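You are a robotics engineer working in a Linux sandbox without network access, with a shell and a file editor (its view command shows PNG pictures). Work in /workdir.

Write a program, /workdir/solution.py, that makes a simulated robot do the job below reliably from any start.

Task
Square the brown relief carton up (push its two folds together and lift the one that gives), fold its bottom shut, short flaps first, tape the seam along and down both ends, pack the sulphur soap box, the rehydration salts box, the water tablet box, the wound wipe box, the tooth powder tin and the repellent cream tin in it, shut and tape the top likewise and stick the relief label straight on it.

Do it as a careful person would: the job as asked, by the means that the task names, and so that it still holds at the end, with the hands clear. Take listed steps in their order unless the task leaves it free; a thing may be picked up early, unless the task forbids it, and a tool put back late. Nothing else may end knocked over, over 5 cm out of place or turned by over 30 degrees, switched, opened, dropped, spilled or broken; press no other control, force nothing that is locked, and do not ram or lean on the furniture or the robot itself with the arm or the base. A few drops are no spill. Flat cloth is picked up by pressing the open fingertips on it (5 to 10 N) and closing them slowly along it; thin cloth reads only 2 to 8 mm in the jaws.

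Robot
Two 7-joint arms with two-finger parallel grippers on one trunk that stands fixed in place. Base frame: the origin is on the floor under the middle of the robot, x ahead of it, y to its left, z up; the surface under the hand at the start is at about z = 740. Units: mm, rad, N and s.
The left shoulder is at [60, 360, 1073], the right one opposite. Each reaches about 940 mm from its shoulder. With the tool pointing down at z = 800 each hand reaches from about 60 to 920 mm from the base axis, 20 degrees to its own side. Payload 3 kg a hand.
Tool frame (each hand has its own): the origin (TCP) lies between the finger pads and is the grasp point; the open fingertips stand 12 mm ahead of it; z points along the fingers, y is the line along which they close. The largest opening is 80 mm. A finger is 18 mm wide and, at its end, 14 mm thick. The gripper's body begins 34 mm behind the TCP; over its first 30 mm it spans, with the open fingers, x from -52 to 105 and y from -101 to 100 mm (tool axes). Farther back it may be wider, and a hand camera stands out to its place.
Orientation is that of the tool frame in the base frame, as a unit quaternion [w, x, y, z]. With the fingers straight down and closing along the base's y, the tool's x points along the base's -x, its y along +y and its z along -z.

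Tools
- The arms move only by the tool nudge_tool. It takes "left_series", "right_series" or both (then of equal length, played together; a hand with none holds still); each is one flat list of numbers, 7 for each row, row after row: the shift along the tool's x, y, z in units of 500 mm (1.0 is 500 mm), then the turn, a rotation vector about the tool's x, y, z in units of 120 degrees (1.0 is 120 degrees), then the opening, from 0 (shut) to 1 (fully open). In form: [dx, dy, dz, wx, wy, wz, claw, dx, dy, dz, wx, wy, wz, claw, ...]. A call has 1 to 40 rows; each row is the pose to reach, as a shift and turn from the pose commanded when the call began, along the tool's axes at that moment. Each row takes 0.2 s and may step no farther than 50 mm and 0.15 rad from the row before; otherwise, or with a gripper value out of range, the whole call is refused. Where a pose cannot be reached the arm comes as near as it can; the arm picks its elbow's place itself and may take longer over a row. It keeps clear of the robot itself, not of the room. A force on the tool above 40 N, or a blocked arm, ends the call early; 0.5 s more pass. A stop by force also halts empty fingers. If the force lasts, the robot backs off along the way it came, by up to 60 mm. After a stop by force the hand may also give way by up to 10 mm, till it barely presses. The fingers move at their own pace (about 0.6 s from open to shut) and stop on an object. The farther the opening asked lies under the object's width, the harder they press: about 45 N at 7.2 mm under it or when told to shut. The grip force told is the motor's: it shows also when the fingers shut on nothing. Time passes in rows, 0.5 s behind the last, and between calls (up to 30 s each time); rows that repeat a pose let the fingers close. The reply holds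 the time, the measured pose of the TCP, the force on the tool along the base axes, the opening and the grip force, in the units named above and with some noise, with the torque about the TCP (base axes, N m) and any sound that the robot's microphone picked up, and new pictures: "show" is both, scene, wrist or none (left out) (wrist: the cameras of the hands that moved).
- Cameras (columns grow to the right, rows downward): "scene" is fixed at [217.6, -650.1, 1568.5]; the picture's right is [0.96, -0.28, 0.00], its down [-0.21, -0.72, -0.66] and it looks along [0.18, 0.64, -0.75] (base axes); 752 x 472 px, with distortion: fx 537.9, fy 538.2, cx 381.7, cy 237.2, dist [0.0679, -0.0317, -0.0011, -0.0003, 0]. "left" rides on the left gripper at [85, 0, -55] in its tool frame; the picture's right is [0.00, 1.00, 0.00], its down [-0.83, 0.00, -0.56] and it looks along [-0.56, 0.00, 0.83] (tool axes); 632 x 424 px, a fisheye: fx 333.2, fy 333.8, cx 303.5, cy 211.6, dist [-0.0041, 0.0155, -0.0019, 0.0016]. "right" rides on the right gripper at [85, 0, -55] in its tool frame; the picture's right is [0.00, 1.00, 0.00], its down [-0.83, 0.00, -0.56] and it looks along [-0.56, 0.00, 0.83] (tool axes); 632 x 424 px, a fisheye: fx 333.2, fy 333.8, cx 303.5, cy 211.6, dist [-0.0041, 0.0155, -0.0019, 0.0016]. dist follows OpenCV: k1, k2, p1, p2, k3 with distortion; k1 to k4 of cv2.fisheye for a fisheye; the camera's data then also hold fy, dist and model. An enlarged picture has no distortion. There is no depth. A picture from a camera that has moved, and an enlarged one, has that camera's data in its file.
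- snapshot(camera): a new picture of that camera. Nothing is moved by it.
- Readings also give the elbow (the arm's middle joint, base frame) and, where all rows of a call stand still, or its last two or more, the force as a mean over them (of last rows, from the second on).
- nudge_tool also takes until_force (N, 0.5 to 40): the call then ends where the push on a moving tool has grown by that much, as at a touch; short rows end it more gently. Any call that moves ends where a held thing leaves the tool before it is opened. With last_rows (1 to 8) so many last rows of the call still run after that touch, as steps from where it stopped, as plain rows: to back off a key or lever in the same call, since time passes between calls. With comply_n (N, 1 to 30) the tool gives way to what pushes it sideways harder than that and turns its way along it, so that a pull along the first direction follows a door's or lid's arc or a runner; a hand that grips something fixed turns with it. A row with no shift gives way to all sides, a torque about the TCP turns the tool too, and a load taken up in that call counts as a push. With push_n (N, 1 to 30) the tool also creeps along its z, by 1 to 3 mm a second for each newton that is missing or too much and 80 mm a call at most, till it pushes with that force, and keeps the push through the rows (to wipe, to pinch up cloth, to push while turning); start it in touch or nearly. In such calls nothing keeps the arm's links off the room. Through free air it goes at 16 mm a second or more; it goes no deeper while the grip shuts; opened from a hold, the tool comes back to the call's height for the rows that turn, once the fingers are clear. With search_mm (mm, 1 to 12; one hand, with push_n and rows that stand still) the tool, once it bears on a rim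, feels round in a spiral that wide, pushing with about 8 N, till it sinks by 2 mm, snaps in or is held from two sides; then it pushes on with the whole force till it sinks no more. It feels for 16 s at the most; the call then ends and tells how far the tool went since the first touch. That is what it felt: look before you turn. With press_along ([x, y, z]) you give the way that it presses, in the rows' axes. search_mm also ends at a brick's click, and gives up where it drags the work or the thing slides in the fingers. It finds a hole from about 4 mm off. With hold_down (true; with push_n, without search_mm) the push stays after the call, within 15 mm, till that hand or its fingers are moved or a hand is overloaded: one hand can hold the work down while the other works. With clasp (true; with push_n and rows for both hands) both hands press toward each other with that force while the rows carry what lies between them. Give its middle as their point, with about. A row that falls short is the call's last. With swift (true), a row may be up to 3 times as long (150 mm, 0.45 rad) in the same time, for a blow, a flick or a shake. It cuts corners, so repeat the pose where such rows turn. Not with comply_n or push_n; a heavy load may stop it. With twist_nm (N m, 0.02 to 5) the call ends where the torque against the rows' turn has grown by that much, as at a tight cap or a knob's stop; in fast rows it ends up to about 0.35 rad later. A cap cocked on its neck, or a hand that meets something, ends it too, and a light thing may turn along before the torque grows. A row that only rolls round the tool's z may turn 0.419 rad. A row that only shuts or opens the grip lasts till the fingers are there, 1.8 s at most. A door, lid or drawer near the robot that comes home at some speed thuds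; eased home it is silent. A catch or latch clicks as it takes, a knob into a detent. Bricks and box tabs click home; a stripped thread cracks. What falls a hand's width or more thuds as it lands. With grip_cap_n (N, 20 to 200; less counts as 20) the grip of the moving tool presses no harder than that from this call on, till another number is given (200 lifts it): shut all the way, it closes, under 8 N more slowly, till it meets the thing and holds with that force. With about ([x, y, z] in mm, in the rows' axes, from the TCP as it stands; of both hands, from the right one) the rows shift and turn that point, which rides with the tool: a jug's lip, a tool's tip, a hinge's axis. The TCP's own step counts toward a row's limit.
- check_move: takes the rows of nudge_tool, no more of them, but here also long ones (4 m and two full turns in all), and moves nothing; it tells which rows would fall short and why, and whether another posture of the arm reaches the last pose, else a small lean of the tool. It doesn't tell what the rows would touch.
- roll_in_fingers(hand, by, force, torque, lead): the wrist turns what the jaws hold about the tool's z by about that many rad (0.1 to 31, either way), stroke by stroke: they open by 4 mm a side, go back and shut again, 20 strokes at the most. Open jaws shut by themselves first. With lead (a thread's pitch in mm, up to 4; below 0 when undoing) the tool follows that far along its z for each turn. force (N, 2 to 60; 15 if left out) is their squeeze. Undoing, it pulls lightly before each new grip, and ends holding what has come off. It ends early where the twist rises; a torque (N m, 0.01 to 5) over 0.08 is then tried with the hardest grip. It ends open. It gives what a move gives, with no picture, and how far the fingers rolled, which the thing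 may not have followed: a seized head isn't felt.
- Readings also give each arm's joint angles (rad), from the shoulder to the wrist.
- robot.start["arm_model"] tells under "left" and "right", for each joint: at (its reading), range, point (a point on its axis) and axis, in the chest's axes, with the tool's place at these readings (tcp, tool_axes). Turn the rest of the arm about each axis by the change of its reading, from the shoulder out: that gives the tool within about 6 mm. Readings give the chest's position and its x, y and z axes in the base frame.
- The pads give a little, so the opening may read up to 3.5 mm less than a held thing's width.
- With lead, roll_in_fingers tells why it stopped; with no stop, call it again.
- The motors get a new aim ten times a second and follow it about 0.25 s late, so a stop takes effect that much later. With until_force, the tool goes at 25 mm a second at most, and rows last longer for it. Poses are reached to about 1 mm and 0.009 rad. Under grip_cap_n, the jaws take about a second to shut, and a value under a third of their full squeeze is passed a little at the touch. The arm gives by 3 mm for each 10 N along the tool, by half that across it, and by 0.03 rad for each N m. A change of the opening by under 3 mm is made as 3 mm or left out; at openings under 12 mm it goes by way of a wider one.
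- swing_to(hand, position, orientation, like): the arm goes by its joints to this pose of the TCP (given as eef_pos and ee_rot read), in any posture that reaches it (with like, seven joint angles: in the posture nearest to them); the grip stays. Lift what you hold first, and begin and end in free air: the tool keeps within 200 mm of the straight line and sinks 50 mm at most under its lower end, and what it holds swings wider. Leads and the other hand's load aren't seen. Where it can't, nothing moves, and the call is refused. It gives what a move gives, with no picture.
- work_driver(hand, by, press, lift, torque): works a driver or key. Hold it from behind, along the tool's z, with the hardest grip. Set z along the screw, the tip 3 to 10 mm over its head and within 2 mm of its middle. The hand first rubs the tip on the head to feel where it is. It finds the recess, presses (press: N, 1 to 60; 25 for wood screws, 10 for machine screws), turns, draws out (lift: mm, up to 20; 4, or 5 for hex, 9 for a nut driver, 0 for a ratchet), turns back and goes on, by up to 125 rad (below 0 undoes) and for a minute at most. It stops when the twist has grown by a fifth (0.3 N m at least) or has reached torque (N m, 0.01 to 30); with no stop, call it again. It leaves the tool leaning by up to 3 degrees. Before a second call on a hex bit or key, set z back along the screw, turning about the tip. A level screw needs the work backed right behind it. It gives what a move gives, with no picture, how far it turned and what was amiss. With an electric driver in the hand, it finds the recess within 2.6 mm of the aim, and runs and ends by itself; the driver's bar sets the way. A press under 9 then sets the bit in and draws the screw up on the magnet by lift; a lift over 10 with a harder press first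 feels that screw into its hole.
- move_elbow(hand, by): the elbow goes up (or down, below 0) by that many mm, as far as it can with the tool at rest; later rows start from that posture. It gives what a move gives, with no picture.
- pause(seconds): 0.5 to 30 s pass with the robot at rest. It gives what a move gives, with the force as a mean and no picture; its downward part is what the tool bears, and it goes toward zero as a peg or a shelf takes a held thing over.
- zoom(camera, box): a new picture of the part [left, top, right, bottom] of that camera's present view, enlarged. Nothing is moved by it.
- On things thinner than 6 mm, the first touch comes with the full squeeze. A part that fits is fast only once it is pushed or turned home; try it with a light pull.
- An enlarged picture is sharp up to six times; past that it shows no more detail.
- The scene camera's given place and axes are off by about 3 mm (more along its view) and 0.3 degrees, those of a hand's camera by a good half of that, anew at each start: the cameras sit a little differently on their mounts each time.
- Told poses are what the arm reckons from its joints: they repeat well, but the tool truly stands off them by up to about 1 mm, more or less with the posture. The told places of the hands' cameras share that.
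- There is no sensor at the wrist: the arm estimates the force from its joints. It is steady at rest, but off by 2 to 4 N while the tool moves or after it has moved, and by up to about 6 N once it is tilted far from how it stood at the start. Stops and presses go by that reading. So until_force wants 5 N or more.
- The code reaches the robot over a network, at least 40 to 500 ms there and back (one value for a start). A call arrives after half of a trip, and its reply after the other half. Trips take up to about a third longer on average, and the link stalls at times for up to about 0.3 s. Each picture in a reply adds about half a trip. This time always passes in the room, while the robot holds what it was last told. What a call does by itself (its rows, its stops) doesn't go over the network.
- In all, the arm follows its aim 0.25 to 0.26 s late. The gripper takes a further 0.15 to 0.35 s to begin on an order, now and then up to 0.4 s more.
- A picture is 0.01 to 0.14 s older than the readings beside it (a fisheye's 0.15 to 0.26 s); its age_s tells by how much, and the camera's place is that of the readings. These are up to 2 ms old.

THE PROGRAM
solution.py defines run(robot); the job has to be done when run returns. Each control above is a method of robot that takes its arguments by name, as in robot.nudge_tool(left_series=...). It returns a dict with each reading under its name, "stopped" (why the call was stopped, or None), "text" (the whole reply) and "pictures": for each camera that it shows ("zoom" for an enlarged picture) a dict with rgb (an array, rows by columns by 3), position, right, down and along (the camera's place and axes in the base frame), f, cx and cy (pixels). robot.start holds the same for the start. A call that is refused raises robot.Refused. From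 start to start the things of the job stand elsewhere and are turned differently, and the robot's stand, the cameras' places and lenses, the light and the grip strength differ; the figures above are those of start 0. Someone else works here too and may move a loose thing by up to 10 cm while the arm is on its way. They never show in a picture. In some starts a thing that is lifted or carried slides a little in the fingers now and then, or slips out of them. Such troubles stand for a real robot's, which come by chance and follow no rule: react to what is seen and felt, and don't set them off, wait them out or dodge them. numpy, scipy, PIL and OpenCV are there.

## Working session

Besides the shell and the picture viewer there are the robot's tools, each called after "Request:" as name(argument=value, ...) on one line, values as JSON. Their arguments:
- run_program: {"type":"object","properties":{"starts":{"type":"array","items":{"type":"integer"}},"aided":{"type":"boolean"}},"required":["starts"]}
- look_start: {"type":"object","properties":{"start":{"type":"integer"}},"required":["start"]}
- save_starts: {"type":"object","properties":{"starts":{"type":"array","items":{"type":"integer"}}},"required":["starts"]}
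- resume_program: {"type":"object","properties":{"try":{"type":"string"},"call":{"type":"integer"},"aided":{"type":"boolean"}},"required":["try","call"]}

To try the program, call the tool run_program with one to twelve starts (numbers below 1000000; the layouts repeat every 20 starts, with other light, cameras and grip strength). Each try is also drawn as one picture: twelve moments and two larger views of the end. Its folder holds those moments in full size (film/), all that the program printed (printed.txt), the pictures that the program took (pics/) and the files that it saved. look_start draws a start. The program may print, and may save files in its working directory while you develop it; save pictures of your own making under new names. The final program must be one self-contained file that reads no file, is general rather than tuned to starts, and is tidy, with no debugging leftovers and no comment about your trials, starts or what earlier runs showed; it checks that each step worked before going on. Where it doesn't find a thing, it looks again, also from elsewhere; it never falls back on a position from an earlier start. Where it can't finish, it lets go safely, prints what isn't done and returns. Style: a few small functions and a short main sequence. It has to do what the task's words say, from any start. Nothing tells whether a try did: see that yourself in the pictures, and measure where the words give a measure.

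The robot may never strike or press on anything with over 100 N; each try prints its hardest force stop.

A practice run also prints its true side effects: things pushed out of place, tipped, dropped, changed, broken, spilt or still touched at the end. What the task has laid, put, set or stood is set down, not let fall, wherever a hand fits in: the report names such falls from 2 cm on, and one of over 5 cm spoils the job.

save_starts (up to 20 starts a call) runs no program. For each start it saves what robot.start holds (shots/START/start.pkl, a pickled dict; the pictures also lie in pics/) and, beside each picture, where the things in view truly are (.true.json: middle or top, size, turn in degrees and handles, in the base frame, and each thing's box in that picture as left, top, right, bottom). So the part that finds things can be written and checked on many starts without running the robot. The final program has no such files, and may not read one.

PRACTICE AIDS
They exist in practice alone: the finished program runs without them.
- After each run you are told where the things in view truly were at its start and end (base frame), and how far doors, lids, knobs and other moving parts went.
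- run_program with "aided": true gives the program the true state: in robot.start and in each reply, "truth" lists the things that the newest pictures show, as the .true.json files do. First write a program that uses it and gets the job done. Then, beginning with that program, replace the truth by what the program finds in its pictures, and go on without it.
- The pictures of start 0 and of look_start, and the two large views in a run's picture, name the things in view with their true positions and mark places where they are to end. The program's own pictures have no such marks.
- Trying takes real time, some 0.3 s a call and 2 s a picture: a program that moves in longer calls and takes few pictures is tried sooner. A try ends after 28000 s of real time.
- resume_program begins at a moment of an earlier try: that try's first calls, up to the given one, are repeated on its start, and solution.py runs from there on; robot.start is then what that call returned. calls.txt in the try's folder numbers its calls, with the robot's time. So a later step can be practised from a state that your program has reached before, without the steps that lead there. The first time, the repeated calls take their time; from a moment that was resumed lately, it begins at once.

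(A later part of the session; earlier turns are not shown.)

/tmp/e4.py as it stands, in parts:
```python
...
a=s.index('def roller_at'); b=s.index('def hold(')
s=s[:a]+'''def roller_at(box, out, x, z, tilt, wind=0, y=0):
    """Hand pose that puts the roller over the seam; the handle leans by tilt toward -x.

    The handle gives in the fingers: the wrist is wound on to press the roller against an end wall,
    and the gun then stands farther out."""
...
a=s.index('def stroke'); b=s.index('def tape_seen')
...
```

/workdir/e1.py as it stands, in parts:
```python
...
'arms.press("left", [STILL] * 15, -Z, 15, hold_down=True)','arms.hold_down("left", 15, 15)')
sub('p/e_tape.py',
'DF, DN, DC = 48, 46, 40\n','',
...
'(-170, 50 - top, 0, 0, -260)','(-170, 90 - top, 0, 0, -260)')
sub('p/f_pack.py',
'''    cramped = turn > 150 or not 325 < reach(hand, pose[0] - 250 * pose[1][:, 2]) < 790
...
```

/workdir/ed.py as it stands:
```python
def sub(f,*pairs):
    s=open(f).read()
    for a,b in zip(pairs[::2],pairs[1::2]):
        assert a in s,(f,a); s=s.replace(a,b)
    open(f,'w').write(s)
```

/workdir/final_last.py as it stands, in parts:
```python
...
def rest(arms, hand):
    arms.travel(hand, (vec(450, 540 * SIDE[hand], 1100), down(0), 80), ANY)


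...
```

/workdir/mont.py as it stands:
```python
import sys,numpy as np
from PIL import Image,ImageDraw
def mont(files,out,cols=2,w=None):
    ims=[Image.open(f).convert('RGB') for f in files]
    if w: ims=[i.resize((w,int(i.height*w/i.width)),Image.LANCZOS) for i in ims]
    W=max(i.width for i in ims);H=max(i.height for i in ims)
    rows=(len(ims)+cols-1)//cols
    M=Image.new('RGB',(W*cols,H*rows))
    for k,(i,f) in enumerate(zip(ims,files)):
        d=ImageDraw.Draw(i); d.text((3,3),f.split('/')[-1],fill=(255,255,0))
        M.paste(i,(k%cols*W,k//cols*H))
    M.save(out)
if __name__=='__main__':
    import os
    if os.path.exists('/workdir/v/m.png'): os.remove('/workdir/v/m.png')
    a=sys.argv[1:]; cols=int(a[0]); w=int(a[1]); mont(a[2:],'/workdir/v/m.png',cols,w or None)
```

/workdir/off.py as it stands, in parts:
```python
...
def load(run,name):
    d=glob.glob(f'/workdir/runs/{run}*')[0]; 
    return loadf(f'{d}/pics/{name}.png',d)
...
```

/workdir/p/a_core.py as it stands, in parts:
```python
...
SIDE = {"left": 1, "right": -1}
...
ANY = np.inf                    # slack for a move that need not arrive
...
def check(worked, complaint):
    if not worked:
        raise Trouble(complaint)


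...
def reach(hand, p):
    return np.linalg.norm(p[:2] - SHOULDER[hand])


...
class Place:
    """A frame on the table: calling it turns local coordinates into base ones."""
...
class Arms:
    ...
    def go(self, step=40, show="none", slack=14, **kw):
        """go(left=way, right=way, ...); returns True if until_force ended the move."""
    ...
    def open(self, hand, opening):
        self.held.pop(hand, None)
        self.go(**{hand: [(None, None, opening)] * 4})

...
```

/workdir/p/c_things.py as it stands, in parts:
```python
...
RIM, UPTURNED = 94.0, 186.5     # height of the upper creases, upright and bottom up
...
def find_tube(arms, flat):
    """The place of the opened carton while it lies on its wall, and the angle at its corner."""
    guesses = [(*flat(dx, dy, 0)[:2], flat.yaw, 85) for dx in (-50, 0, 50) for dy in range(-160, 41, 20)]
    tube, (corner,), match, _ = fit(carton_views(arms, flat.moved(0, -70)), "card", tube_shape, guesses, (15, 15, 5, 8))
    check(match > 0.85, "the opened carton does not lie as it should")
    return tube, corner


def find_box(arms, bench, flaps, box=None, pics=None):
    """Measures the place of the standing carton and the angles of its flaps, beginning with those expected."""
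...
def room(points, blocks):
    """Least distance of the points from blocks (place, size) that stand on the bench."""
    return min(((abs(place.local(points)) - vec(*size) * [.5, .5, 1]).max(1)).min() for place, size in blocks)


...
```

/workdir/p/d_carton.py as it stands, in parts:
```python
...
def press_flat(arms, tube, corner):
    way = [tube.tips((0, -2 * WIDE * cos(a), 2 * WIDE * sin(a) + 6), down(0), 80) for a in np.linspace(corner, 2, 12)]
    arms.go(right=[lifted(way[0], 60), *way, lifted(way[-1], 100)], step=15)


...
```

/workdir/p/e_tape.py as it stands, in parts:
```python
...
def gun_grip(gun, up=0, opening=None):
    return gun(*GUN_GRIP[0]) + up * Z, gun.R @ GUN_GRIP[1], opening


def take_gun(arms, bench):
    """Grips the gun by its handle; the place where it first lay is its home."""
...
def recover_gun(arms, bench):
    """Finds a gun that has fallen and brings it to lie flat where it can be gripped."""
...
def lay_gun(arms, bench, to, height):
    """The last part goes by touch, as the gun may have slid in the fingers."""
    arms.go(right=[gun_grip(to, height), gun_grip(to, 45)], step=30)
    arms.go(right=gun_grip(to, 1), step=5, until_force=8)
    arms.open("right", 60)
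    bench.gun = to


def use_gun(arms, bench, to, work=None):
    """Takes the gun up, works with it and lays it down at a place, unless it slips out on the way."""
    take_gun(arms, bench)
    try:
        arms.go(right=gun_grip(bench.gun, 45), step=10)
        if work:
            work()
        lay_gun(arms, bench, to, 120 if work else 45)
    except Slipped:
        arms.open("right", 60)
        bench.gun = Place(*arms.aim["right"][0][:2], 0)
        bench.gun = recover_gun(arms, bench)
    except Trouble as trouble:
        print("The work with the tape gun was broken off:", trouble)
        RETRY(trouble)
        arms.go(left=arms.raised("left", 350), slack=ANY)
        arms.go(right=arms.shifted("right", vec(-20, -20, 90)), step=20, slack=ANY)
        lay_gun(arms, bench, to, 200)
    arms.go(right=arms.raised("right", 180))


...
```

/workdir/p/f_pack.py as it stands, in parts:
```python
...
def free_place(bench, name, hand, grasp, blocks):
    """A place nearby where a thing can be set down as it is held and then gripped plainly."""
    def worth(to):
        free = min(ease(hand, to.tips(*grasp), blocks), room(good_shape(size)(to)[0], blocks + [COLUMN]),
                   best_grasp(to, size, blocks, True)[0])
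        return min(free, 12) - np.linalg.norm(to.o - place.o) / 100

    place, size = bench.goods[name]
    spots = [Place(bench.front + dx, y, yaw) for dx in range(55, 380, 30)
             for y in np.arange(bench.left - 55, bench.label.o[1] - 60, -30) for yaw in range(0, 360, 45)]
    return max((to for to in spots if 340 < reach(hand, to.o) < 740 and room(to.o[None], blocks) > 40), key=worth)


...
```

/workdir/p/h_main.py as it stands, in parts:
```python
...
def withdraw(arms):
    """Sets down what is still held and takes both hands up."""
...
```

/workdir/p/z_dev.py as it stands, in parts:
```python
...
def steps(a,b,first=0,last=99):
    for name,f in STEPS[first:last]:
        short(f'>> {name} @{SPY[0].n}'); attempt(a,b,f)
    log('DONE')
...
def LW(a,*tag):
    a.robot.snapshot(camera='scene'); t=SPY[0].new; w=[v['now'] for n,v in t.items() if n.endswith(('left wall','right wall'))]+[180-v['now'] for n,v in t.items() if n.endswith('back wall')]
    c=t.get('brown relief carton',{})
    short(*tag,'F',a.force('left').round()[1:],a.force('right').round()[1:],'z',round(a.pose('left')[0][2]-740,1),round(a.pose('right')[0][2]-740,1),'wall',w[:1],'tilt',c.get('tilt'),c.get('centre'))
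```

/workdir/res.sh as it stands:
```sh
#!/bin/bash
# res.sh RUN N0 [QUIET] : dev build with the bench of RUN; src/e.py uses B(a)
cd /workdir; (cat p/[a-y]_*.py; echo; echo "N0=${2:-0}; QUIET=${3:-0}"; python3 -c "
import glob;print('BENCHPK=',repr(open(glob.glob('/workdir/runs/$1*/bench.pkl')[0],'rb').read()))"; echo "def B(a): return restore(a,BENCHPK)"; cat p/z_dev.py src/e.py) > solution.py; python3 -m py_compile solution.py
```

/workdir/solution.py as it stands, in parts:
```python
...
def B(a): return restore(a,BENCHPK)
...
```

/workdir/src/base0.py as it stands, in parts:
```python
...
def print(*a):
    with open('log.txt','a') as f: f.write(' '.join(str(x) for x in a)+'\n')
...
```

```bash
cd /workdir; cat p/b_cam.py; cat H.sh G.sh; ls runs | tail -30
```

```text
# ---------------------------------------------------------------- cameras

BENCH = vec(60, 74, 82)
# hue, its tolerance, the least saturation and the least value
COLOURS = {"bench": (199, 15, 0.1, 30), "card": (31, 12, 0.3, 18), "red": (1, 12, 0.25, 30),
           "yellow": (50, 9, 0.3, 30), "orange": (23, 7, 0.4, 55), "blue": (226, 12, 0.28, 30),
           "green": (115, 40, 0.2, 30), "purple": (278, 35, 0.2, 30), "roll": (27, 12, 0.62, 20)}
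Fit = namedtuple("Fit", "place rest match area")


def camera_pose(target, yaw, tilt, distance):
    """Hand pose whose camera has the target clear of the fingers; tilt 0 looks straight down."""
    R = rot(Z, yaw) @ rot(Y, 24 - tilt) @ down(0)
    return target - R @ (vec(85, 0, -55) + distance * vec(-sin(24), 0, cos(24))), R, 80


def project(pic, points):
    """Pixels of base points in a hand camera's picture."""
    c = (points - pic["position"]) @ pic["axes"].T
    r = np.hypot(c[..., :1], c[..., 1:2]) + 1e-9
    t = np.arctan2(r, c[..., 2:])
    xy = c[..., :2] / r * t * np.polyval([*pic["dist"][::-1], 1], t * t)
    return xy * [pic["f"], pic["fy"]] + [pic["cx"], pic["cy"]]


def sample(pic, points):
    """Hue, saturation and value that a picture shows at an array of base points."""
    u, v = np.float32(project(pic, points)).transpose(2, 0, 1)
    return cv2.split(cv2.cvtColor(cv2.remap(pic["rgb"], u, v, cv2.INTER_LINEAR), cv2.COLOR_RGB2HSV))


class View:
    """The part of a picture around a point, cast on a plane that is level or faces the camera."""

    def __init__(self, pic, centre, half, n=320, level=False):
        self.eye, self.centre, self.n, self.scale = pic["position"], centre, n, n / 2 / half
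        self.normal = Z if level else unit(centre - self.eye)
        ex = unit(np.cross(Y, self.normal))
        self.axes = np.array([ex, np.cross(self.normal, ex)])
        self.points = centre + (np.mgrid[:n, :n].T - n / 2) / self.scale @ self.axes
        self.hue, self.sat, self.val = sample(pic, self.points)
        u, v = project(pic, self.points).transpose(2, 0, 1)
        past_fingers = (v < pic["cy"] + 68) | (abs(u - pic["cx"]) < 1.3 * pic["opening"])
        self.seen = (self.val > 0) & past_fingers & (v < pic["cy"] + 170)

    def has(self, colour):
        if colour == "white":
            return self.seen & (self.sat < 0.22) & (self.val > 1.3 * self.light())
        if colour == "black":
            return self.seen & (self.sat < 0.3) & (self.val < 0.8 * self.light()) & ~self.has("bench")
        hue, within, sat, val = COLOURS[colour]
        return self.seen & (abs(wrap(self.hue - hue)) < within) & (self.sat > sat) & (self.val > val)

    def light(self):
        """The brightness of the bench nearby."""
        bench, size = np.float32(self.has("bench")), (int(250 * self.scale),) * 2
        return (cv2.blur(self.val * bench, size) + 1) / (cv2.blur(bench, size) + 1 / BENCH[2])

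    def score(self, colour, glossy=False):
        """Positive where the colour is, negative where it surely is not."""
        own = self.has(colour) | glossy & self.seen & (self.val > 150) & ~self.has("card")
        return cv2.GaussianBlur(np.float32(np.select([own, self.has("bench"), self.seen], [1, -1, -0.25])), (0, 0), 1)

    def cover(self, solids):
        """The outline of convex solids, each given by its corners, as a mask."""
        mask = np.zeros((self.n, self.n), np.uint8)
        for corners in solids:
            ray = corners - self.eye
            hit = self.eye + ray * ((self.centre - self.eye) @ self.normal / (ray @ self.normal))[:, None]
            pixels = (hit - self.centre) @ self.axes.T * self.scale + self.n / 2
            cv2.fillConvexPoly(mask, cv2.convexHull(np.int32(np.clip(pixels, -9e3, 9e3) * 16)), 1, shift=4)
        return mask


def colour_gain(pic, target):
    """What takes a camera's colour cast out, judged by the blue bench."""
    view = View(pic, target + 100 * X, 100, level=True)
    rgb = cv2.cvtColor(cv2.merge([view.hue, view.sat, view.val]), cv2.COLOR_HSV2RGB)
    return BENCH / np.median(rgb[view.seen & (abs(view.hue - 200) < 30) & (view.sat > 0.1) & (view.val > 35)], axis=0)


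def calibrate(arms, targets, height=490):
    """Turns each camera half round on the spot; how the picture shifts tells how it is off its told aim."""
    def turned(yaws):
        return {h: [camera_pose(targets[h], -s * yaw, 0, height) for yaw in yaws] for h, s in HANDS}

    def tint(pic, target, half):
        view = View(pic, target, half, 2 * half, level=True)
        return cv2.GaussianBlur(view.sat * np.minimum(view.val, 80) * cos(view.hue - 20), (0, 0), 1.5)

    for (h, _), pic in zip(HANDS, arms.look_from(**turned((0, 60, 120, 180)))):
        arms.gain[h] = colour_gain(pic, targets[h])
    backward = [arms.picture(h) for h, _ in HANDS]
    for (h, _), first, second in zip(HANDS, arms.look_from(**turned((120, 60, 0))), backward):
        match = cv2.matchTemplate(tint(second, targets[h], 180), tint(first, targets[h], 150), cv2.TM_CCOEFF_NORMED)
        _, best, _, at = cv2.minMaxLoc(match)
        short('  cal',h,round(best,3),vec(*at)-30,arms.gain[h].round(2))
        if best > 0.8:
            arms.squint[h] = first["axes"] @ np.cross(-Z, (vec(*at, 30) - 30) / 2 / height)
    return [arms.picture(h) for h, _ in HANDS]


def block(place, x, y, z):
    return place.points([(a, b, c) for a in x for b in y for c in z])


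def disc(place, radius, z):
    return place.points([(radius * cos(t), radius * sin(t), c) for t in range(0, 360, 20) for c in z])


def share(pic, colour, corners):
    """How much of a patch shows a colour."""
    view = View(pic, corners.mean(0), 160)
    return view.has(colour)[view.cover([corners]) > 0].mean()


def plan(pics, z=0):
    """Views of the whole work area at a height above the bench, 4 mm to a pixel."""
    return [View(pic, vec(550, -250, TABLE + z), 800, 400, level=True) for pic in pics]


def spread(mask, size):
    return cv2.blur(np.float32(mask), (size // 4, size // 4))


def seek(pics, z, heat, allowed):
    """The allowed x, y at a height where heat(view) is greatest."""
    views = plan(pics, z)
    points = views[0].points
    total = sum(heat(view) for view in views) * allowed(points)
    return points.reshape(-1, 3)[total.argmax(), :2]


def descend(loss, guesses, steps):
    v = np.array(min(guesses, key=loss), float)
    for size in (1, 0.5, 0.2):
        options = {"initial_simplex": np.vstack([v, v + size * np.diag(steps)]), "xatol": 0.2, "fatol": 5}
        v = minimize(loss, v, method="Nelder-Mead", options=options).x
    return v


def fit(pics, colour, shape, guesses, steps, glossy=False):
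    """Moves shape(place, *rest) till its outline suits the pictures best; the match runs from 0 to 1."""
    def masks(v):
        solids = shape(Place(*v[:3]), *v[3:])
        return [view.cover(solids) for view in views]

    def loss(v):
        return -sum(cv2.sumElems(score * mask)[0] for score, mask in zip(scores, masks(v)))

    corners = np.vstack([c for g in guesses for c in shape(Place(*g[:3]), *g[3:])])
    middle = (corners.min(0) + corners.max(0)) / 2
    views = [View(pic, middle, 1.2 * np.linalg.norm(corners - middle, axis=1).max() + 30) for pic in pics]
    scores = [view.score(colour, glossy) for view in views]
    v = descend(loss, guesses, steps)
    inside = np.concatenate([score[mask > 0] for score, mask in zip(scores, masks(v))])
    DBG.append((views, scores, shape(Place(*v[:3]), *v[3:])))
    match = (inside > 0).sum() / (1 + max((inside != 0).sum(), inside.size / 3))
    return Fit(Place(*v[:3]), v[3:], match, inside.sum() / views[0].scale ** 2)
DBG = []
#!/bin/bash
# H.sh RUN : what went amiss in each start
for d in /workdir/runs/$1_*; do echo "## $(basename $d) done=$(grep -c DONE $d/log.txt) $(grep -h 'tails' $d/short.txt | cut -c15- | tr '\n' ' ')"; grep -E "MOVED|TROUBLE|RETRY|REFUSED|left the|thud|limit|out of reach|leant|Error|Traceback" $d/short.txt | sed -E 's/ q\[[^]]*\]//g; s/out of reach, approached as far as the arm can//; s/; the commanded.*one//' | tail -n ${2:-8} | cut -c1-190; done
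#!/bin/bash
# G.sh RUN [pattern] [tail]: key lines of each start
n=${1:-$(ls /workdir/runs | tail -1 | cut -c1-3)}
for d in /workdir/runs/${n}_*; do echo "## $(basename $d) $(grep -c DONE $d/log.txt)"; grep -E "${2:-TROUBLE|RETRY|left the|fallen|tails|  z |crack|thud|stopped|Error|limit|out of reach}" $d/short.txt | tail -n ${3:-14} | cut -c1-230; done
134_start36
134_start39
135_start26
136_start21
136_start29
136_start32
136_start33
136_start35
136_start37
136_start38
136_start40
136_start43
136_start47
136_start50
136_start54
137_start100
137_start102
137_start103
137_start104
137_start105
137_start106
137_start107
137_start108
137_start111
137_start113
137_start114
137_start119
138_start100
139_start100
140_start100
```

```bash
cd /workdir; for r in 138 139 140; do echo "## $r"; cut -c1-220 runs/${r}_start100/short.txt | tail -25; done; ls runs/140_start100
```

```text
## 138
x F [2. 1.] [-2.  0.] z 162.7 193.7 wall [134.3] tilt 51 [393.0, -142.0, 827.0]
## 139
x 123 F [2. 1.] [-2.  0.] z 162.7 193.7 wall [134.3] tilt 51 [393.0, -142.0, 827.0]
(392,-65,0.0)
x 110 F [1. 0.] [ 0. -0.] z 147.4 186.9 wall [120.8] tilt 44 [392.0, -134.0, 818.0]
x 102 F [2. 0.] [-1.  0.] z 137.9 181.4 wall [112.2] tilt 39 [393.0, -129.0, 811.0]
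x 94 F [1. 1.] [-1.  0.] z 128.0 174.6 wall [103.2] tilt 34 [393.0, -122.0, 803.0]
x 86 F [-1.  2.] [0. 2.] z 116.5 167.4 wall [72.3] tilt 0 [393.0, -104.0, 742.0]
off F [-1.  1.] [0. 2.] z 177.0 227.5 wall [72.3] tilt 0 [393.0, -104.0, 742.0]
off F [-1.  1.] [0. 2.] z 176.8 227.4 wall [72.3] tilt 0 [393.0, -104.0, 742.0]
## 140
x F [2. 0.] [-0. -0.] z 487.5 487.2 wall [65.7] tilt 0 [393.0, -104.0, 742.0]
pushed F [-1.  1.] [1. 2.] z 487.2 151.5 wall [43.9] tilt 0 [393.0, -99.0, 742.0]
free F [0. 1.] [ 1. -0.] z 487.1 251.1 wall [43.9] tilt 0 [393.0, -99.0, 742.0]
  fit@62 carton (392,-97,0.3) [44] 0.99 | I[353,-99,838] kw 136 lw 44 rw 44
TROUBLE 62 the carton did not stay square ['find_tube:656', 'check:37']
calls.txt
film
film.png
fit_062_carton.jpg
log.txt
pics
printed.txt
short.txt
solution.py
```

```bash
cd /workdir; cp -r p p_bak9; cat ed.py; python3 - <<'E'
from ed import sub
sub('p/e_tape.py','''def use_gun(arms, bench, to, work=None):
    """Takes the gun up, works with it and lays it down at a place, unless it slips out on the way."""
    take_gun(arms, bench)
    try:
        arms.go(right=gun_grip(bench.gun, 45), step=10)
        if work:
            work()
        lay_gun(arms, bench, to, 120 if work else 45)
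''','''def inland(bench, gun):
    """The gun is held high only here, as far from the bench's edge as the carton allows."""
    return Place(gun.o[0], max(gun.o[1], bench.spot.o[1] - 330), gun.yaw)


def use_gun(arms, bench, to, work=None):
    """Takes the gun up, works with it and lays it down at a place, unless it slips out on the way."""
    take_gun(arms, bench)
    try:
        arms.go(right=gun_grip(bench.gun, 45), step=10)
        if work:
            arms.go(right=gun_grip(inland(bench, bench.gun), 45), step=30, slack=ANY)
            work()
            arms.go(right=[gun_grip(inland(bench, bench.park), up) for up in (120, 45)], step=30)
        lay_gun(arms, bench, to, 45)
''')
E
cat > src/e.py <<'E'
def main(a):
    b=B(a); b.flat=b.opening=Place(392,-65,0); b.spot=Place(470,-200,33); a.gain={h:np.ones(3) for h in SIDE}; a.squint={h:np.zeros(3) for h in SIDE}
    LW(a,'x')
    tube,corner=find_tube(a,b.flat)
    press_flat(a,tube,corner); LW(a,'flat')
    withdraw(a)
    for hand in "right","left": rest(a,hand)
    steps(a,b,2,7)
E
./res.sh 136_start40 53 0
```

```text
def sub(f,*pairs):
    s=open(f).read()
    for a,b in zip(pairs[::2],pairs[1::2]):
        assert a in s,(f,a); s=s.replace(a,b)
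    open(f,'w').write(s)
```

Request:
resume_program(try="137_start100", call=53, aided=true)

```text
start 100: the program ran to its end; ended at 358 s after 68 calls; force stops 0; side effects: none; picture: runs/141_start100/film.png
truly, at the start (base frame, mm): brown relief carton middle [465.0, -46.0, 742.0], turned -77.0 degrees; sulphur soap box middle [276.0, 136.0, 754.0], turned 154.0 degrees; brown relief carton inside top [426.0, -54.0, 838.0], turned -77.0 degrees; rehydration salts box middle [439.0, 288.0, 756.0], turned -159.0 degrees; water tablet box middle [438.0, 141.0, 752.0], turned 58.0 degrees; wound wipe box middle [310.0, 265.0, 755.0], turned 160.0 degrees; tooth powder tin middle [489.0, 393.0, 757.0], turned 120.0 degrees; repellent cream tin middle [588.0, 338.0, 754.0], turned -146.0 degrees; relief label middle [541.0, 165.0, 815.0], turned -101.0 degrees; label feeder middle [568.0, 159.0, 777.0], turned -101.0 degrees; carton leaflet middle [780.0, -57.0, 873.0], turned -84.0 degrees; brown relief carton left top flap middle [549.0, -11.0, 749.0], turned to 0.0 degrees (shut 90.0, open 0.0); brown relief carton back top flap middle [598.0, -210.0, 752.0], turned to 0.0 degrees (shut 90.0, open 0.0); brown relief carton front top flap middle [556.0, -25.0, 742.0], turned to 0.0 degrees (shut 90.0, open 0.0); brown relief carton left wall middle [461.0, -31.0, 749.0], turned to 2.0 degrees (shut 90.0, open 0.0); brown relief carton back wall middle [507.0, -231.0, 752.0], turned to 178.0 degrees (shut 90.0, open 0.0)
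truly, at the end (base frame, mm): brown relief carton middle [417.0, -119.0, 881.0], turned -148.0 degrees; sulphur soap box middle [276.0, 136.0, 754.0], turned 154.0 degrees; brown relief carton inside top [468.0, -202.0, 921.0], turned -148.0 degrees; rehydration salts box middle [439.0, 288.0, 756.0], turned -159.0 degrees; water tablet box middle [448.0, 207.0, 752.0], turned 60.0 degrees; wound wipe box middle [310.0, 265.0, 755.0], turned 160.0 degrees; tooth powder tin middle [489.0, 393.0, 757.0], turned 120.0 degrees; repellent cream tin middle [588.0, 338.0, 754.0], turned -146.0 degrees; relief label middle [541.0, 165.0, 815.0], turned -101.0 degrees; brown relief carton front bottom flap middle [437.0, -152.0, 956.0], turned to 52.6 degrees (shut 90.0, open 0.0); brown relief carton back bottom flap middle [504.0, -248.0, 956.0], turned to 52.6 degrees (shut 90.0, open 0.0); brown relief carton right bottom flap middle [416.0, -232.0, 924.0], turned to 89.2 degrees (shut 90.0, open 0.0); brown relief carton back wall middle [524.0, -281.0, 881.0], turned to 88.3 degrees (shut 90.0, open 0.0); brown relief carton left bottom flap middle [525.0, -168.0, 923.0], turned to 89.8 degrees (shut 90.0, open 0.0); brown relief carton right wall middle [376.0, -259.0, 881.0], turned to 91.7 degrees (shut 90.0, open 0.0)
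truly, parts that move: brown relief carton left top flap turns from 90 (shut) to 0 (open) degrees: 0 at the start, 0 to 0 on the way, -0 at the end; brown relief carton back top flap turns from 90 (shut) to 0 (open) degrees: 0 at the start, 0 to 0.8 on the way, 0.8 at the end; brown relief carton front top flap turns from 90 (shut) to 0 (open) degrees: 0 at the start, 0 to 1 on the way, 0.7 at the end; brown relief carton left wall turns from 90 (shut) to 0 (open) degrees: 2 at the start, 2 to 135 on the way, 91.7 at the end; brown relief carton back wall turns from 90 (shut) to 0 (open) degrees: 178 at the start, 45 to 178 on the way, 88.3 at the end; brown relief carton right wall turns from 90 (shut) to 0 (open) degrees: 134.3 at the start, 2 to 135 on the way, 91.7 at the end; brown relief carton right bottom flap turns from 90 (shut) to 0 (open) degrees: -0 at the start, -0 to 145.7 on the way, 89.2 at the end; brown relief carton right top flap turns from 90 (shut) to 0 (open) degrees: -0 at the start, -0 to 0.1 on the way, 0 at the end
```

```bash
cd /workdir; cut -c1-200 runs/141_start100/short.txt; sed -n 1,12p runs/141_start100/log.txt | cut -c1-200
```

```text
x F [2. 0.] [-0. -0.] z 487.5 487.2 wall [65.7] tilt 0 [393.0, -104.0, 742.0]
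  fit@56 carton (393,-103,0.5) [67] 0.99 | C[393,-104,742] y-90 t0 kw 114 lw 66 rw 66
flat F [ 1. -0.] [-1. -1.] z 487.2 125.3 wall [3.3] tilt 0 [393.0, -101.0, 742.0]
>> square the carton up @67
  fit@71 carton (394,-107,1.3)  0.99 | C[393,-101,742] y-90 t0 I[354,-102,838] kw 177 lw 3
  fit@78 carton (393,-64,-0.9)  0.98 | C[393,-59,742] y-91 t0 I[353,-58,838] kw 178 lw 2 rw 2
  fit@88 carton (392,-140,-0.9) [84] 0.99 | C[391,-139,742] y-91 t0 kw 98 lw 82 rw 82
>> stand it bottom up @88
  fit@90 carton (392,-139,-0.4) [84] 0.99 | C[391,-139,742] y-91 t0 kw 98 lw 82 rw 82
  fit@102 carton (473,-197,89.4) [0, 0, -3, -3, 4] 0.97 | C[376,-199,881] y-91 t90 I[472,-201,921] kw 89 lw 91 rw 91
>> fold the bottom's short flaps @102
  fit@107 carton (474,-196,89.0) [0, -1, 97, -2, 96] 0.97 | C[375,-197,881] y-91 t90 I[472,-198,921] kw 90 lbf 90 lw 90 rbf 89 rw 90
>> turn it for taping @107
  fit@115 carton (472,-199,32.0) [-2, -1, 102, 1, 111] 0.99 | C[416,-120,881] y-147 t90 I[469,-201,921] kw 89 lbf 90 lw 91 rbf 89 rw 91
>> fold the bottom's long flaps @115
  fit@121 carton (472,-198,32.4) [-3, 56, 106, 52, 103] 0.96 | C[417,-119,881] y-148 t90 fbf 53 kbf 53 kw 88 lbf 90 lw 92 rbf 89 rw 92
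x F [2. 0.] [-0. -0.] z 487.5 487.2 wall [65.7] tilt 0 [393.0, -104.0, 742.0]
55[129] l[263,49,1227] F[0,1,0] q[0.5,-0.8,0.4,2.4,0.3,1.3,-0.3] r[392,-359,1227] F[1,0,0] q[0.7,-0.9,-0.5,2.3,-0.2,1.5,-1.3] 
56[130] l[263,49,1227] F[0,1,0] q[0.5,-0.8,0.4,2.4,0.3,1.3,-0.3] r[392,-359,1227] F[1,0,0] q[0.7,-0.9,-0.5,2.3,-0.2,1.5,-1.3] 
  fit@56 carton (393,-103,0.5) [67] 0.99 | C[393,-104,742] y-90 t0 kw 114 lw 66 rw 66
57[139] r[394,-287,824] F[1,0,1] q[0.2,0.0,-0.0,2.9,-0.0,0.2,0.2] 
58[142] r[395,-298,865] F[2,-1,-1] q[0.2,-0.2,-0.0,2.9,-0.0,0.4,0.2] 
flat F [ 1. -0.] [-1. -1.] z 487.2 125.3 wall [3.3] tilt 0 [393.0, -101.0, 742.0]
60[143] l[263,49,1227] F[1,1,0] q[0.5,-0.8,0.4,2.4,0.3,1.3,-0.3] 
61[146] r[395,-298,1090] F[1,0,-1] q[0.2,-0.7,-0.0,2.6,-0.0,1.2,0.2] 
62[147] r[395,-298,1089] F[1,0,-1] q[0.2,-0.7,-0.0,2.6,-0.0,1.2,0.2] 
63[148]S r[450,-540,1100] F[1,0,-1] q[-0.4,-0.4,-0.0,2.4,-0.0,1.1,-0.4] 
64[149] r[450,-540,1099] F[2,0,-1] q[-0.4,-0.4,-0.0,2.4,-0.0,1.1,-0.4] 
```

```bash
cd /workdir; cat runs/137_start107/printed.txt | cut -c1-200; wc -l runs/137_start107/calls.txt; grep -nE "left the|stopped|limit" runs/137_start107/calls.txt | cut -c1-200 | head -20; tail -5 runs/137_start107/calls.txt | cut -c1-200; ls runs/137_start107/pics | grep png | tail -32 | tr '\n' ' '; grep edges runs/136_start47/short.txt
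```

```text
Trying again: the tape does not lie as it should
Trying again: stopped (right hand): the force on the tool passed its limit at 40 N (the readings are from after the stop); the commanded pose is now the measured one
Trying again: stopped (right hand): the force on the tool passed its limit at 40 N (the readings are from after the stop); the commanded pose is now the measured one
Trying again: stopped (right hand): the force on the tool passed its limit at 40 N (the readings are from after the stop); the commanded pose is now the measured one
Trying again: stopped (right hand): the force on the tool passed its limit at 40 N (the readings are from after the stop); the commanded pose is now the measured one
Trying again: stopped (right hand): the force on the tool passed its limit at 42 N (the readings are from after the stop); the commanded pose is now the measured one
Trying again: stopped (right hand): the force on the tool passed its limit at 48 N (the readings are from after the stop); the commanded pose is now the measured one
Stopped: stopped (right hand): the force on the tool passed its limit at 40 N (the readings are from after the stop); the commanded pose is now the measured one. Not done: tape the top, put the tape g
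586 runs/137_start107/calls.txt
582 1323.5 s nudge_tool
583 1324.5 s nudge_tool
584 1326.8 s swing_to
585 1330.0 s nudge_tool
586 1331.4 s nudge_tool
439_right.png 444_right.png 459_left.png 459_right.png 470_right.png 472_right.png 476_right.png 491_left.png 491_right.png 502_right.png 504_right.png 508_right.png 523_left.png 523_right.png 534_right.png 536_right.png 540_right.png 555_left.png 555_right.png 566_right.png 568_right.png 572_right.png 587_left.png 587_right.png 597_right.png 599_right.png 604_right.png 619_left.png 619_right.png 629_right.png 631_right.png 635_right.png edges 220.0 -816.0 456.0 670.0 open (390,-126,0.0) park (420,-686,0.0) spot (470,-206,33.0) worth 40
```

```bash
cd /workdir; sed -n 340,430p runs/137_start107/calls.txt | awk '{printf "%s:%s:%s  ", $1,$2,substr($4,1,2)}'; echo; ls runs/137_start107/pics | grep png | tr '\n' ' ' | cut -c1-2500 | tail -c 900; head -5 runs/137_start107/calls.txt
```

```text
340:862.8:nu  341:865.2:sw  342:867.8:nu  343:868.6:nu  344:869.6:nu  345:872.0:nu  346:874.3:nu  347:875.9:nu  348:877.8:nu  349:879.8:nu  350:881.6:nu  351:884.8:sw  352:886.1:nu  353:887.0:nu  354:889.4:sw  355:890.7:nu  356:891.5:nu  357:892.5:nu  358:894.6:sw  359:895.5:nu  360:896.3:nu  361:897.2:nu  362:900.7:sw  363:901.5:nu  364:902.3:nu  365:913.9:nu  366:918.7:nu  367:920.3:nu  368:921.5:nu  369:922.3:nu  370:923.1:nu  371:925.9:sw  372:926.7:nu  373:927.5:nu  374:930.3:sw  375:931.9:nu  376:936.7:nu  377:938.2:nu  378:940.5:sw  379:941.3:nu  380:942.1:nu  381:945.5:sw  382:949.3:nu  383:950.9:nu  384:953.2:nu  385:954.8:nu  386:955.8:nu  387:958.0:nu  388:959.9:nu  389:963.3:nu  390:964.1:nu  391:966.4:nu  392:967.3:nu  393:968.4:nu  394:971.7:sw  395:972.5:nu  396:973.4:nu  397:974.4:nu  398:976.6:sw  399:979.8:nu  400:981.1:nu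  401:982.0:nu  402:983.8:sw  403:984.6:nu  404:985.4:nu  405:988.6:sw  406:989.9:nu  407:994.0:nu  408:994.8:nu  409:997.0:sw  410:997.8:nu  411:998.6:nu  412:1002.0:sw  413:1005.8:nu  414:1007.5:nu  415:1009.7:nu  416:1011.3:nu  417:1012.4:nu  418:1014.6:nu  419:1017.2:nu  420:1021.4:nu  421:1022.2:nu  422:1024.5:nu  423:1025.3:nu  424:1026.5:nu  425:1029.8:sw  426:1030.6:nu  427:1031.4:nu  428:1032.4:nu  429:1034.7:sw  430:1037.9:nu  
0_left.png 224_left.png 235_left.png 242_right.png 253_right.png 260_left.png 274_left.png 285_left.png 292_right.png 303_right.png 310_left.png 319_left.png 323_left.png 328_left.png 330_left.png 330_right.png 337_left.png 348_left.png 350_left.png 350_right.png 368_left.png 368_right.png 378_right.png 380_right.png 384_right.png 388_right.png 402_right.png 406_right.png 410_right.png 414_left.png 414_right.png 427_left.png 427_right.png 437_right.png 439_right.png 444_right.png 459_left.png 459_right.png 470_right.png 472_right.png 476_right.png 491_left.png 491_right.png 502_right.png 504_right.png 508_right.png 523_left.png 523_right.png 534_right.png 536_right.png 540_right.png 555_left.png 555_right.png 566_right.png 568_right.png 572_right.png 587_left.png 587_right.png 597_right.png 599_right.png 604_right.png 619_left.png 619_right.png 629_right.png 631_right.png 635_right.png 
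1 5.7 s nudge_tool
2 8.7 s nudge_tool
3 9.6 s nudge_tool
4 13.9 s nudge_tool
5 16.6 s nudge_tool
```

```bash
cd /workdir/runs/137_start107; for n in 350 368 378 380 384 388 402 406 410 414 427 437 439 444 459; do python3 -c "
import json;d=json.load(open('pics/${n}_right.json'));print($n,{k:d[k] for k in d if k in('time','call','position')})"; done; cd /workdir; python3 mont.py 4 400 $(for n in 368 378 380 384 388 402 406 410 414 427 437 439; do echo runs/137_start107/pics/${n}_right.png; done)
```

```text
350 {'position': [450.7, -571.4, 1260.8]}
368 {'position': [452.7, -572.7, 1257.4]}
378 {'position': [452.9, -253.5, 1178.3]}
380 {'position': [453.0, -572.4, 1260.5]}
384 {'position': [338.0, -643.5, 1125.0]}
388 {'position': [273.9, -743.2, 866.7]}
402 {'position': [304.9, -662.5, 1126.6]}
406 {'position': [404.7, -572.4, 1154.6]}
410 {'position': [176.9, -724.5, 1200.5]}
414 {'position': [291.5, -557.3, 1102.6]}
427 {'position': [451.2, -573.0, 1259.9]}
437 {'position': [450.6, -253.4, 1177.6]}
439 {'position': [448.8, -574.1, 1260.3]}
444 {'position': [287.7, -696.4, 1122.4]}
459 {'position': [451.1, -574.7, 1260.7]}
```

View /workdir/v/m.png

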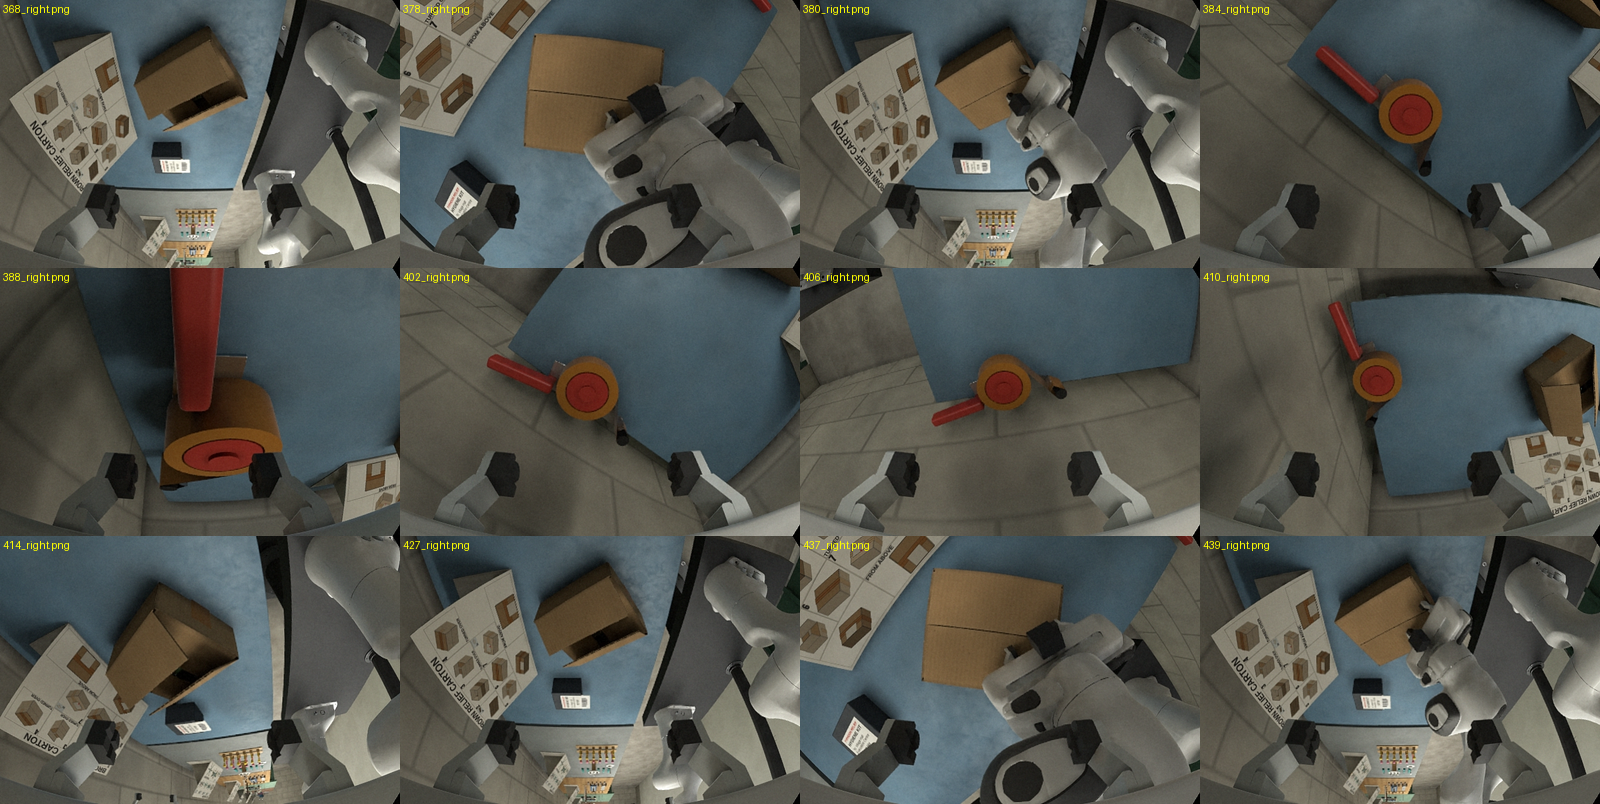

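```bash
cd /workdir; cat > src/e.py <<'E'
def main(a):
    b=B(a); a.gain={h:np.ones(3) for h in SIDE}; a.squint={h:np.zeros(3) for h in SIDE}
    b.box=Place(450,-257,33); b.spot=Place(450,-257,33); b.crease=RIM; b.flaps=(55,90,55,90); b.gun=Place(380,-700,0)
    withdraw(a)
    for hand in "right","left": rest(a,hand)
    b.gun=recover_gun(a,b)
    find_box(a,b,b.flaps)
    steps(a,b,14,18)
E
./res.sh 136_start47 392 0
```

```text
(no output)
```

Request:
resume_program(try="137_start107", call=392, aided=true)

```text
start 107: the program ran to its end; ended at 1270 s after 144 calls; force stops 0; side effects: none; picture: runs/142_start107/film.png
truly, at the start (base frame, mm): brown relief carton middle [403.0, -85.0, 742.0], turned -90.0 degrees; sulphur soap box middle [428.0, 329.0, 754.0], turned 153.0 degrees; brown relief carton inside top [363.0, -85.0, 838.0], turned -90.0 degrees; rehydration salts box middle [383.0, 220.0, 756.0], turned -88.0 degrees; water tablet box middle [270.0, 140.0, 752.0], turned -107.0 degrees; wound wipe box middle [401.0, 85.0, 755.0], turned -57.0 degrees; tooth powder tin middle [337.0, 305.0, 757.0], turned 45.0 degrees; repellent cream tin middle [646.0, 223.0, 754.0], turned 97.0 degrees; relief label middle [516.0, 116.0, 815.0], turned -90.0 degrees; label feeder middle [544.0, 116.0, 777.0], turned -90.0 degrees; carton leaflet middle [757.0, -180.0, 873.0], turned -90.0 degrees; brown relief carton back top flap middle [497.0, -275.0, 752.0], turned to 0.0 degrees (shut 90.0, open 0.0); brown relief carton left top flap middle [493.0, -70.0, 749.0], turned to 0.0 degrees (shut 90.0, open 0.0); brown relief carton front top flap middle [497.0, -85.0, 742.0], turned to 0.0 degrees (shut 90.0, open 0.0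); brown relief carton right top flap middle [493.0, -290.0, 745.0], turned to -0.0 degrees (shut 90.0, open 0.0); brown relief carton left wall middle [403.0, -70.0, 749.0], turned to 2.0 degrees (shut 90.0, open 0.0)
truly, at the end (base frame, mm): brown relief carton middle [511.0, -177.0, 787.0], turned -23.0 degrees; relief label middle [499.0, -229.0, 835.0], turned -113.0 degrees; brown relief carton left top flap middle [416.0, -242.0, 829.0], turned to 89.9 degrees (shut 90.0, open 0.0); brown relief carton back top flap middle [457.0, -312.0, 833.0], turned to 90.1 degrees (shut 90.0, open 0.0); brown relief carton front top flap middle [493.0, -221.0, 833.0], turned to 90.1 degrees (shut 90.0, open 0.0)
truly, parts that move: brown relief carton back top flap turns from 90 (shut) to 0 (open) degrees: 0 at the start, -99.4 to 90.2 on the way, 90.1 at the end; brown relief carton left top flap turns from 90 (shut) to 0 (open) degrees: 0 at the start, 0 to 104.4 on the way, 89.9 at the end; brown relief carton front top flap turns from 90 (shut) to 0 (open) degrees: 0 at the start, -99.7 to 90.8 on the way, 90.1 at the end; brown relief carton right top flap turns from 90 (shut) to 0 (open) degrees: -0 at the start, -0 to 105 on the way, 89.9 at the end; brown relief carton left wall turns from 90 (shut) to 0 (open) degrees: 2 at the start, 2 to 135 on the way, 89.3 at the end; brown relief carton back wall turns from 90 (shut) to 0 (open) degrees: 178 at the start, 45 to 178 on the way, 90.7 at the end; brown relief carton right wall turns from 90 (shut) to 0 (open) degrees: 2 at the start, 2 to 135 on the way, 89.3 at the end; brown relief carton right bottom flap turns from 90 (shut) to 0 (open) degrees: -0 at the start, -0 to 145.6 on the way, 89.8 at the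 end
```

```bash
cd /workdir; cut -c1-200 runs/142_start107/short.txt; python3 mont.py 2 800 runs/142_start107/tape_*.jpg >/dev/null
```

```text
> recover_gun @400
  fallen@412 [386, -782, 11, 25, 2, -2] 11718 | [354,-797,769] y13 t0
> drag_gun @412
  fallen@430 [492, -677, 12, 24, 0, 357] 11365 | [459,-692,769] y13 t0
  fit@435 carton (450,-256,33.1) [0, 53, 100, 53, 100] 0.96 | C[398,-172,787] y33 t90 I[450,-253,748] ftf 49 ktf 49 ltf 88
>> tape the top @435
  fit@447 carton (452,-257,33.6) [0, 94, 94, 99, 93] 0.81 | C[398,-172,787] y33 t90 I[450,-253,748] fbf 90 ftf 90 ktf 90 lbf 90 ltf 90 lw 89 rtf 90
> take_gun @447
  fit@451 gun (459,-689,13.3)  0.96 | 
  fit@455 gun (455,-690,13.8)  0.86 | [459,-692,769] y13 t0
> stroke @460
   464 TEXT ['heard: rip, snap, rip, rip']
   466 TEXT ['heard: rip, rip']
   468 TEXT ['heard: rip, rip']
   472 TEXT ['heard: rip']
  z 0.7 8.4 31.4
   475 TEXT ['heard: rip, rip']
   479 TEXT ['heard: snap']
  fit@489 carton (451,-257,34.1) [0, 94, 86, 93, 89] 0.98 | C[398,-173,787] y33 t90 I[451,-254,748] ftf 90 ltf 90 lw 89 rtf 90 rw 89
  tails,centre [57, 44, 3.4, -1.1]
  tape [1. 1. 1.]
>> put the tape gun back @489
  fit@493 gun (426,-502,2.0)  0.95 | [426,-504,769] y2 t0
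>> turn the carton for labelling @493
  fit@505 carton (476,-271,-23.0) [-1, 95, 98, 110, 99] 0.98 | C[511,-177,787] y-23 t90 I[474,-266,748] ktf 90 ltf 90 rtf 90
>> stick the label on @505
> take_label @505
  fit@509 relief label (515,114,-0.2)  0.91 | [516,116,815] y-90 t0
> lay_label @517
  fit@536 relief label (497,-232,-22.5)  0.89 | [499,-229,835] y-113 t0
```

```bash
cd /workdir; python3 - <<'E'
from ed import sub
sub('p/f_pack.py','''    return max((to for to in spots if 340 < reach(hand, to.o) < 740 and room(to.o[None], blocks) > 40), key=worth)
''','''    spots = [to for to in spots if 340 < reach(hand, to.o) < 740 and room(to.o[None], blocks) > 40]
    check(spots, f"there is no room for the {name}")
    return max(spots, key=worth)
''')
E
awk 'length>120 {print FILENAME":"FNR": "$0}' p/[a-y]_*.py
```

```text
p/a_core.py:255:         """Goes to a pose in a posture like the one given; with no such way, it goes straight and changes posture there."""
p/c_things.py:116:         return spread(view.has("roll") & (view.cover(seam) == 0) | view.has("red"), 100) * np.sqrt(spread(view.has("red"), 280))
p/c_things.py:160:     return found.match > 0.38 and (Place(*found.place.o[:2], found.place.yaw, found.rest[0] * (found.rest[0] > 7)), size)
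p/c_things.py:209:     found = fit(pics or carton_views(arms, box), "card", box_shape(bench.crease), guesses, (15, 15, 6, 4, 15, 15, 15, 15))
p/c_things.py:294:         self.back = leaflet[(leaflet[:, 0] > self.front + 330) & (abs(leaflet[:, 1] - self.label.o[1] + 170) < 60), 0].min()
p/d_carton.py:88:     arms.both([clasp(b, half - 6, 195, roll) for b, roll in ((box, -angle), (to, -angle * 0.75), (to, -angle / 2), (to, 0))]
p/d_carton.py:202:     arms.both([on_short_flaps(0, 15, 90), on_short_flaps(0, 15)] + [on_short_flaps(phi) for phi in (*range(0, 91, 10), 96)])
p/e_tape.py:64:     """Brings a fallen gun a step nearer to lying flat and free; gives where it has gone, or None if it needs no more."""
p/e_tape.py:227:         hue, saturation, _ = sample(pic, box.points([points + y * Y for y in (-48, -45, -42, -9, -6, -3, 6, 9, 12, 45, 48, 51)]))
p/e_tape.py:246:     pics = look_round(arms, {h: camera_pose(box(s * 90, 0, top - 33), box.yaw - 50 - s * 88, 42, 400) for h, s in HANDS})
p/f_pack.py:31:     free = min(room(points, blocks + [COLUMN]), room(wrist_points(hand, pose), blocks), 4 * (points[:, 2].min() - TABLE), 16)
p/g_label.py:36:     check(share(arms.look("left")[0], "white", block(label, (-10, 40), (-25, 25), (75,))) < 0.4, "the label stayed on its feeder")
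p/g_label.py:61:     label, _, match, _ = fit(carton_views(arms, bench.box), "white", label_shape(TOP), [(*goal.o[:2], goal.yaw)], (10, 10, 6))
```

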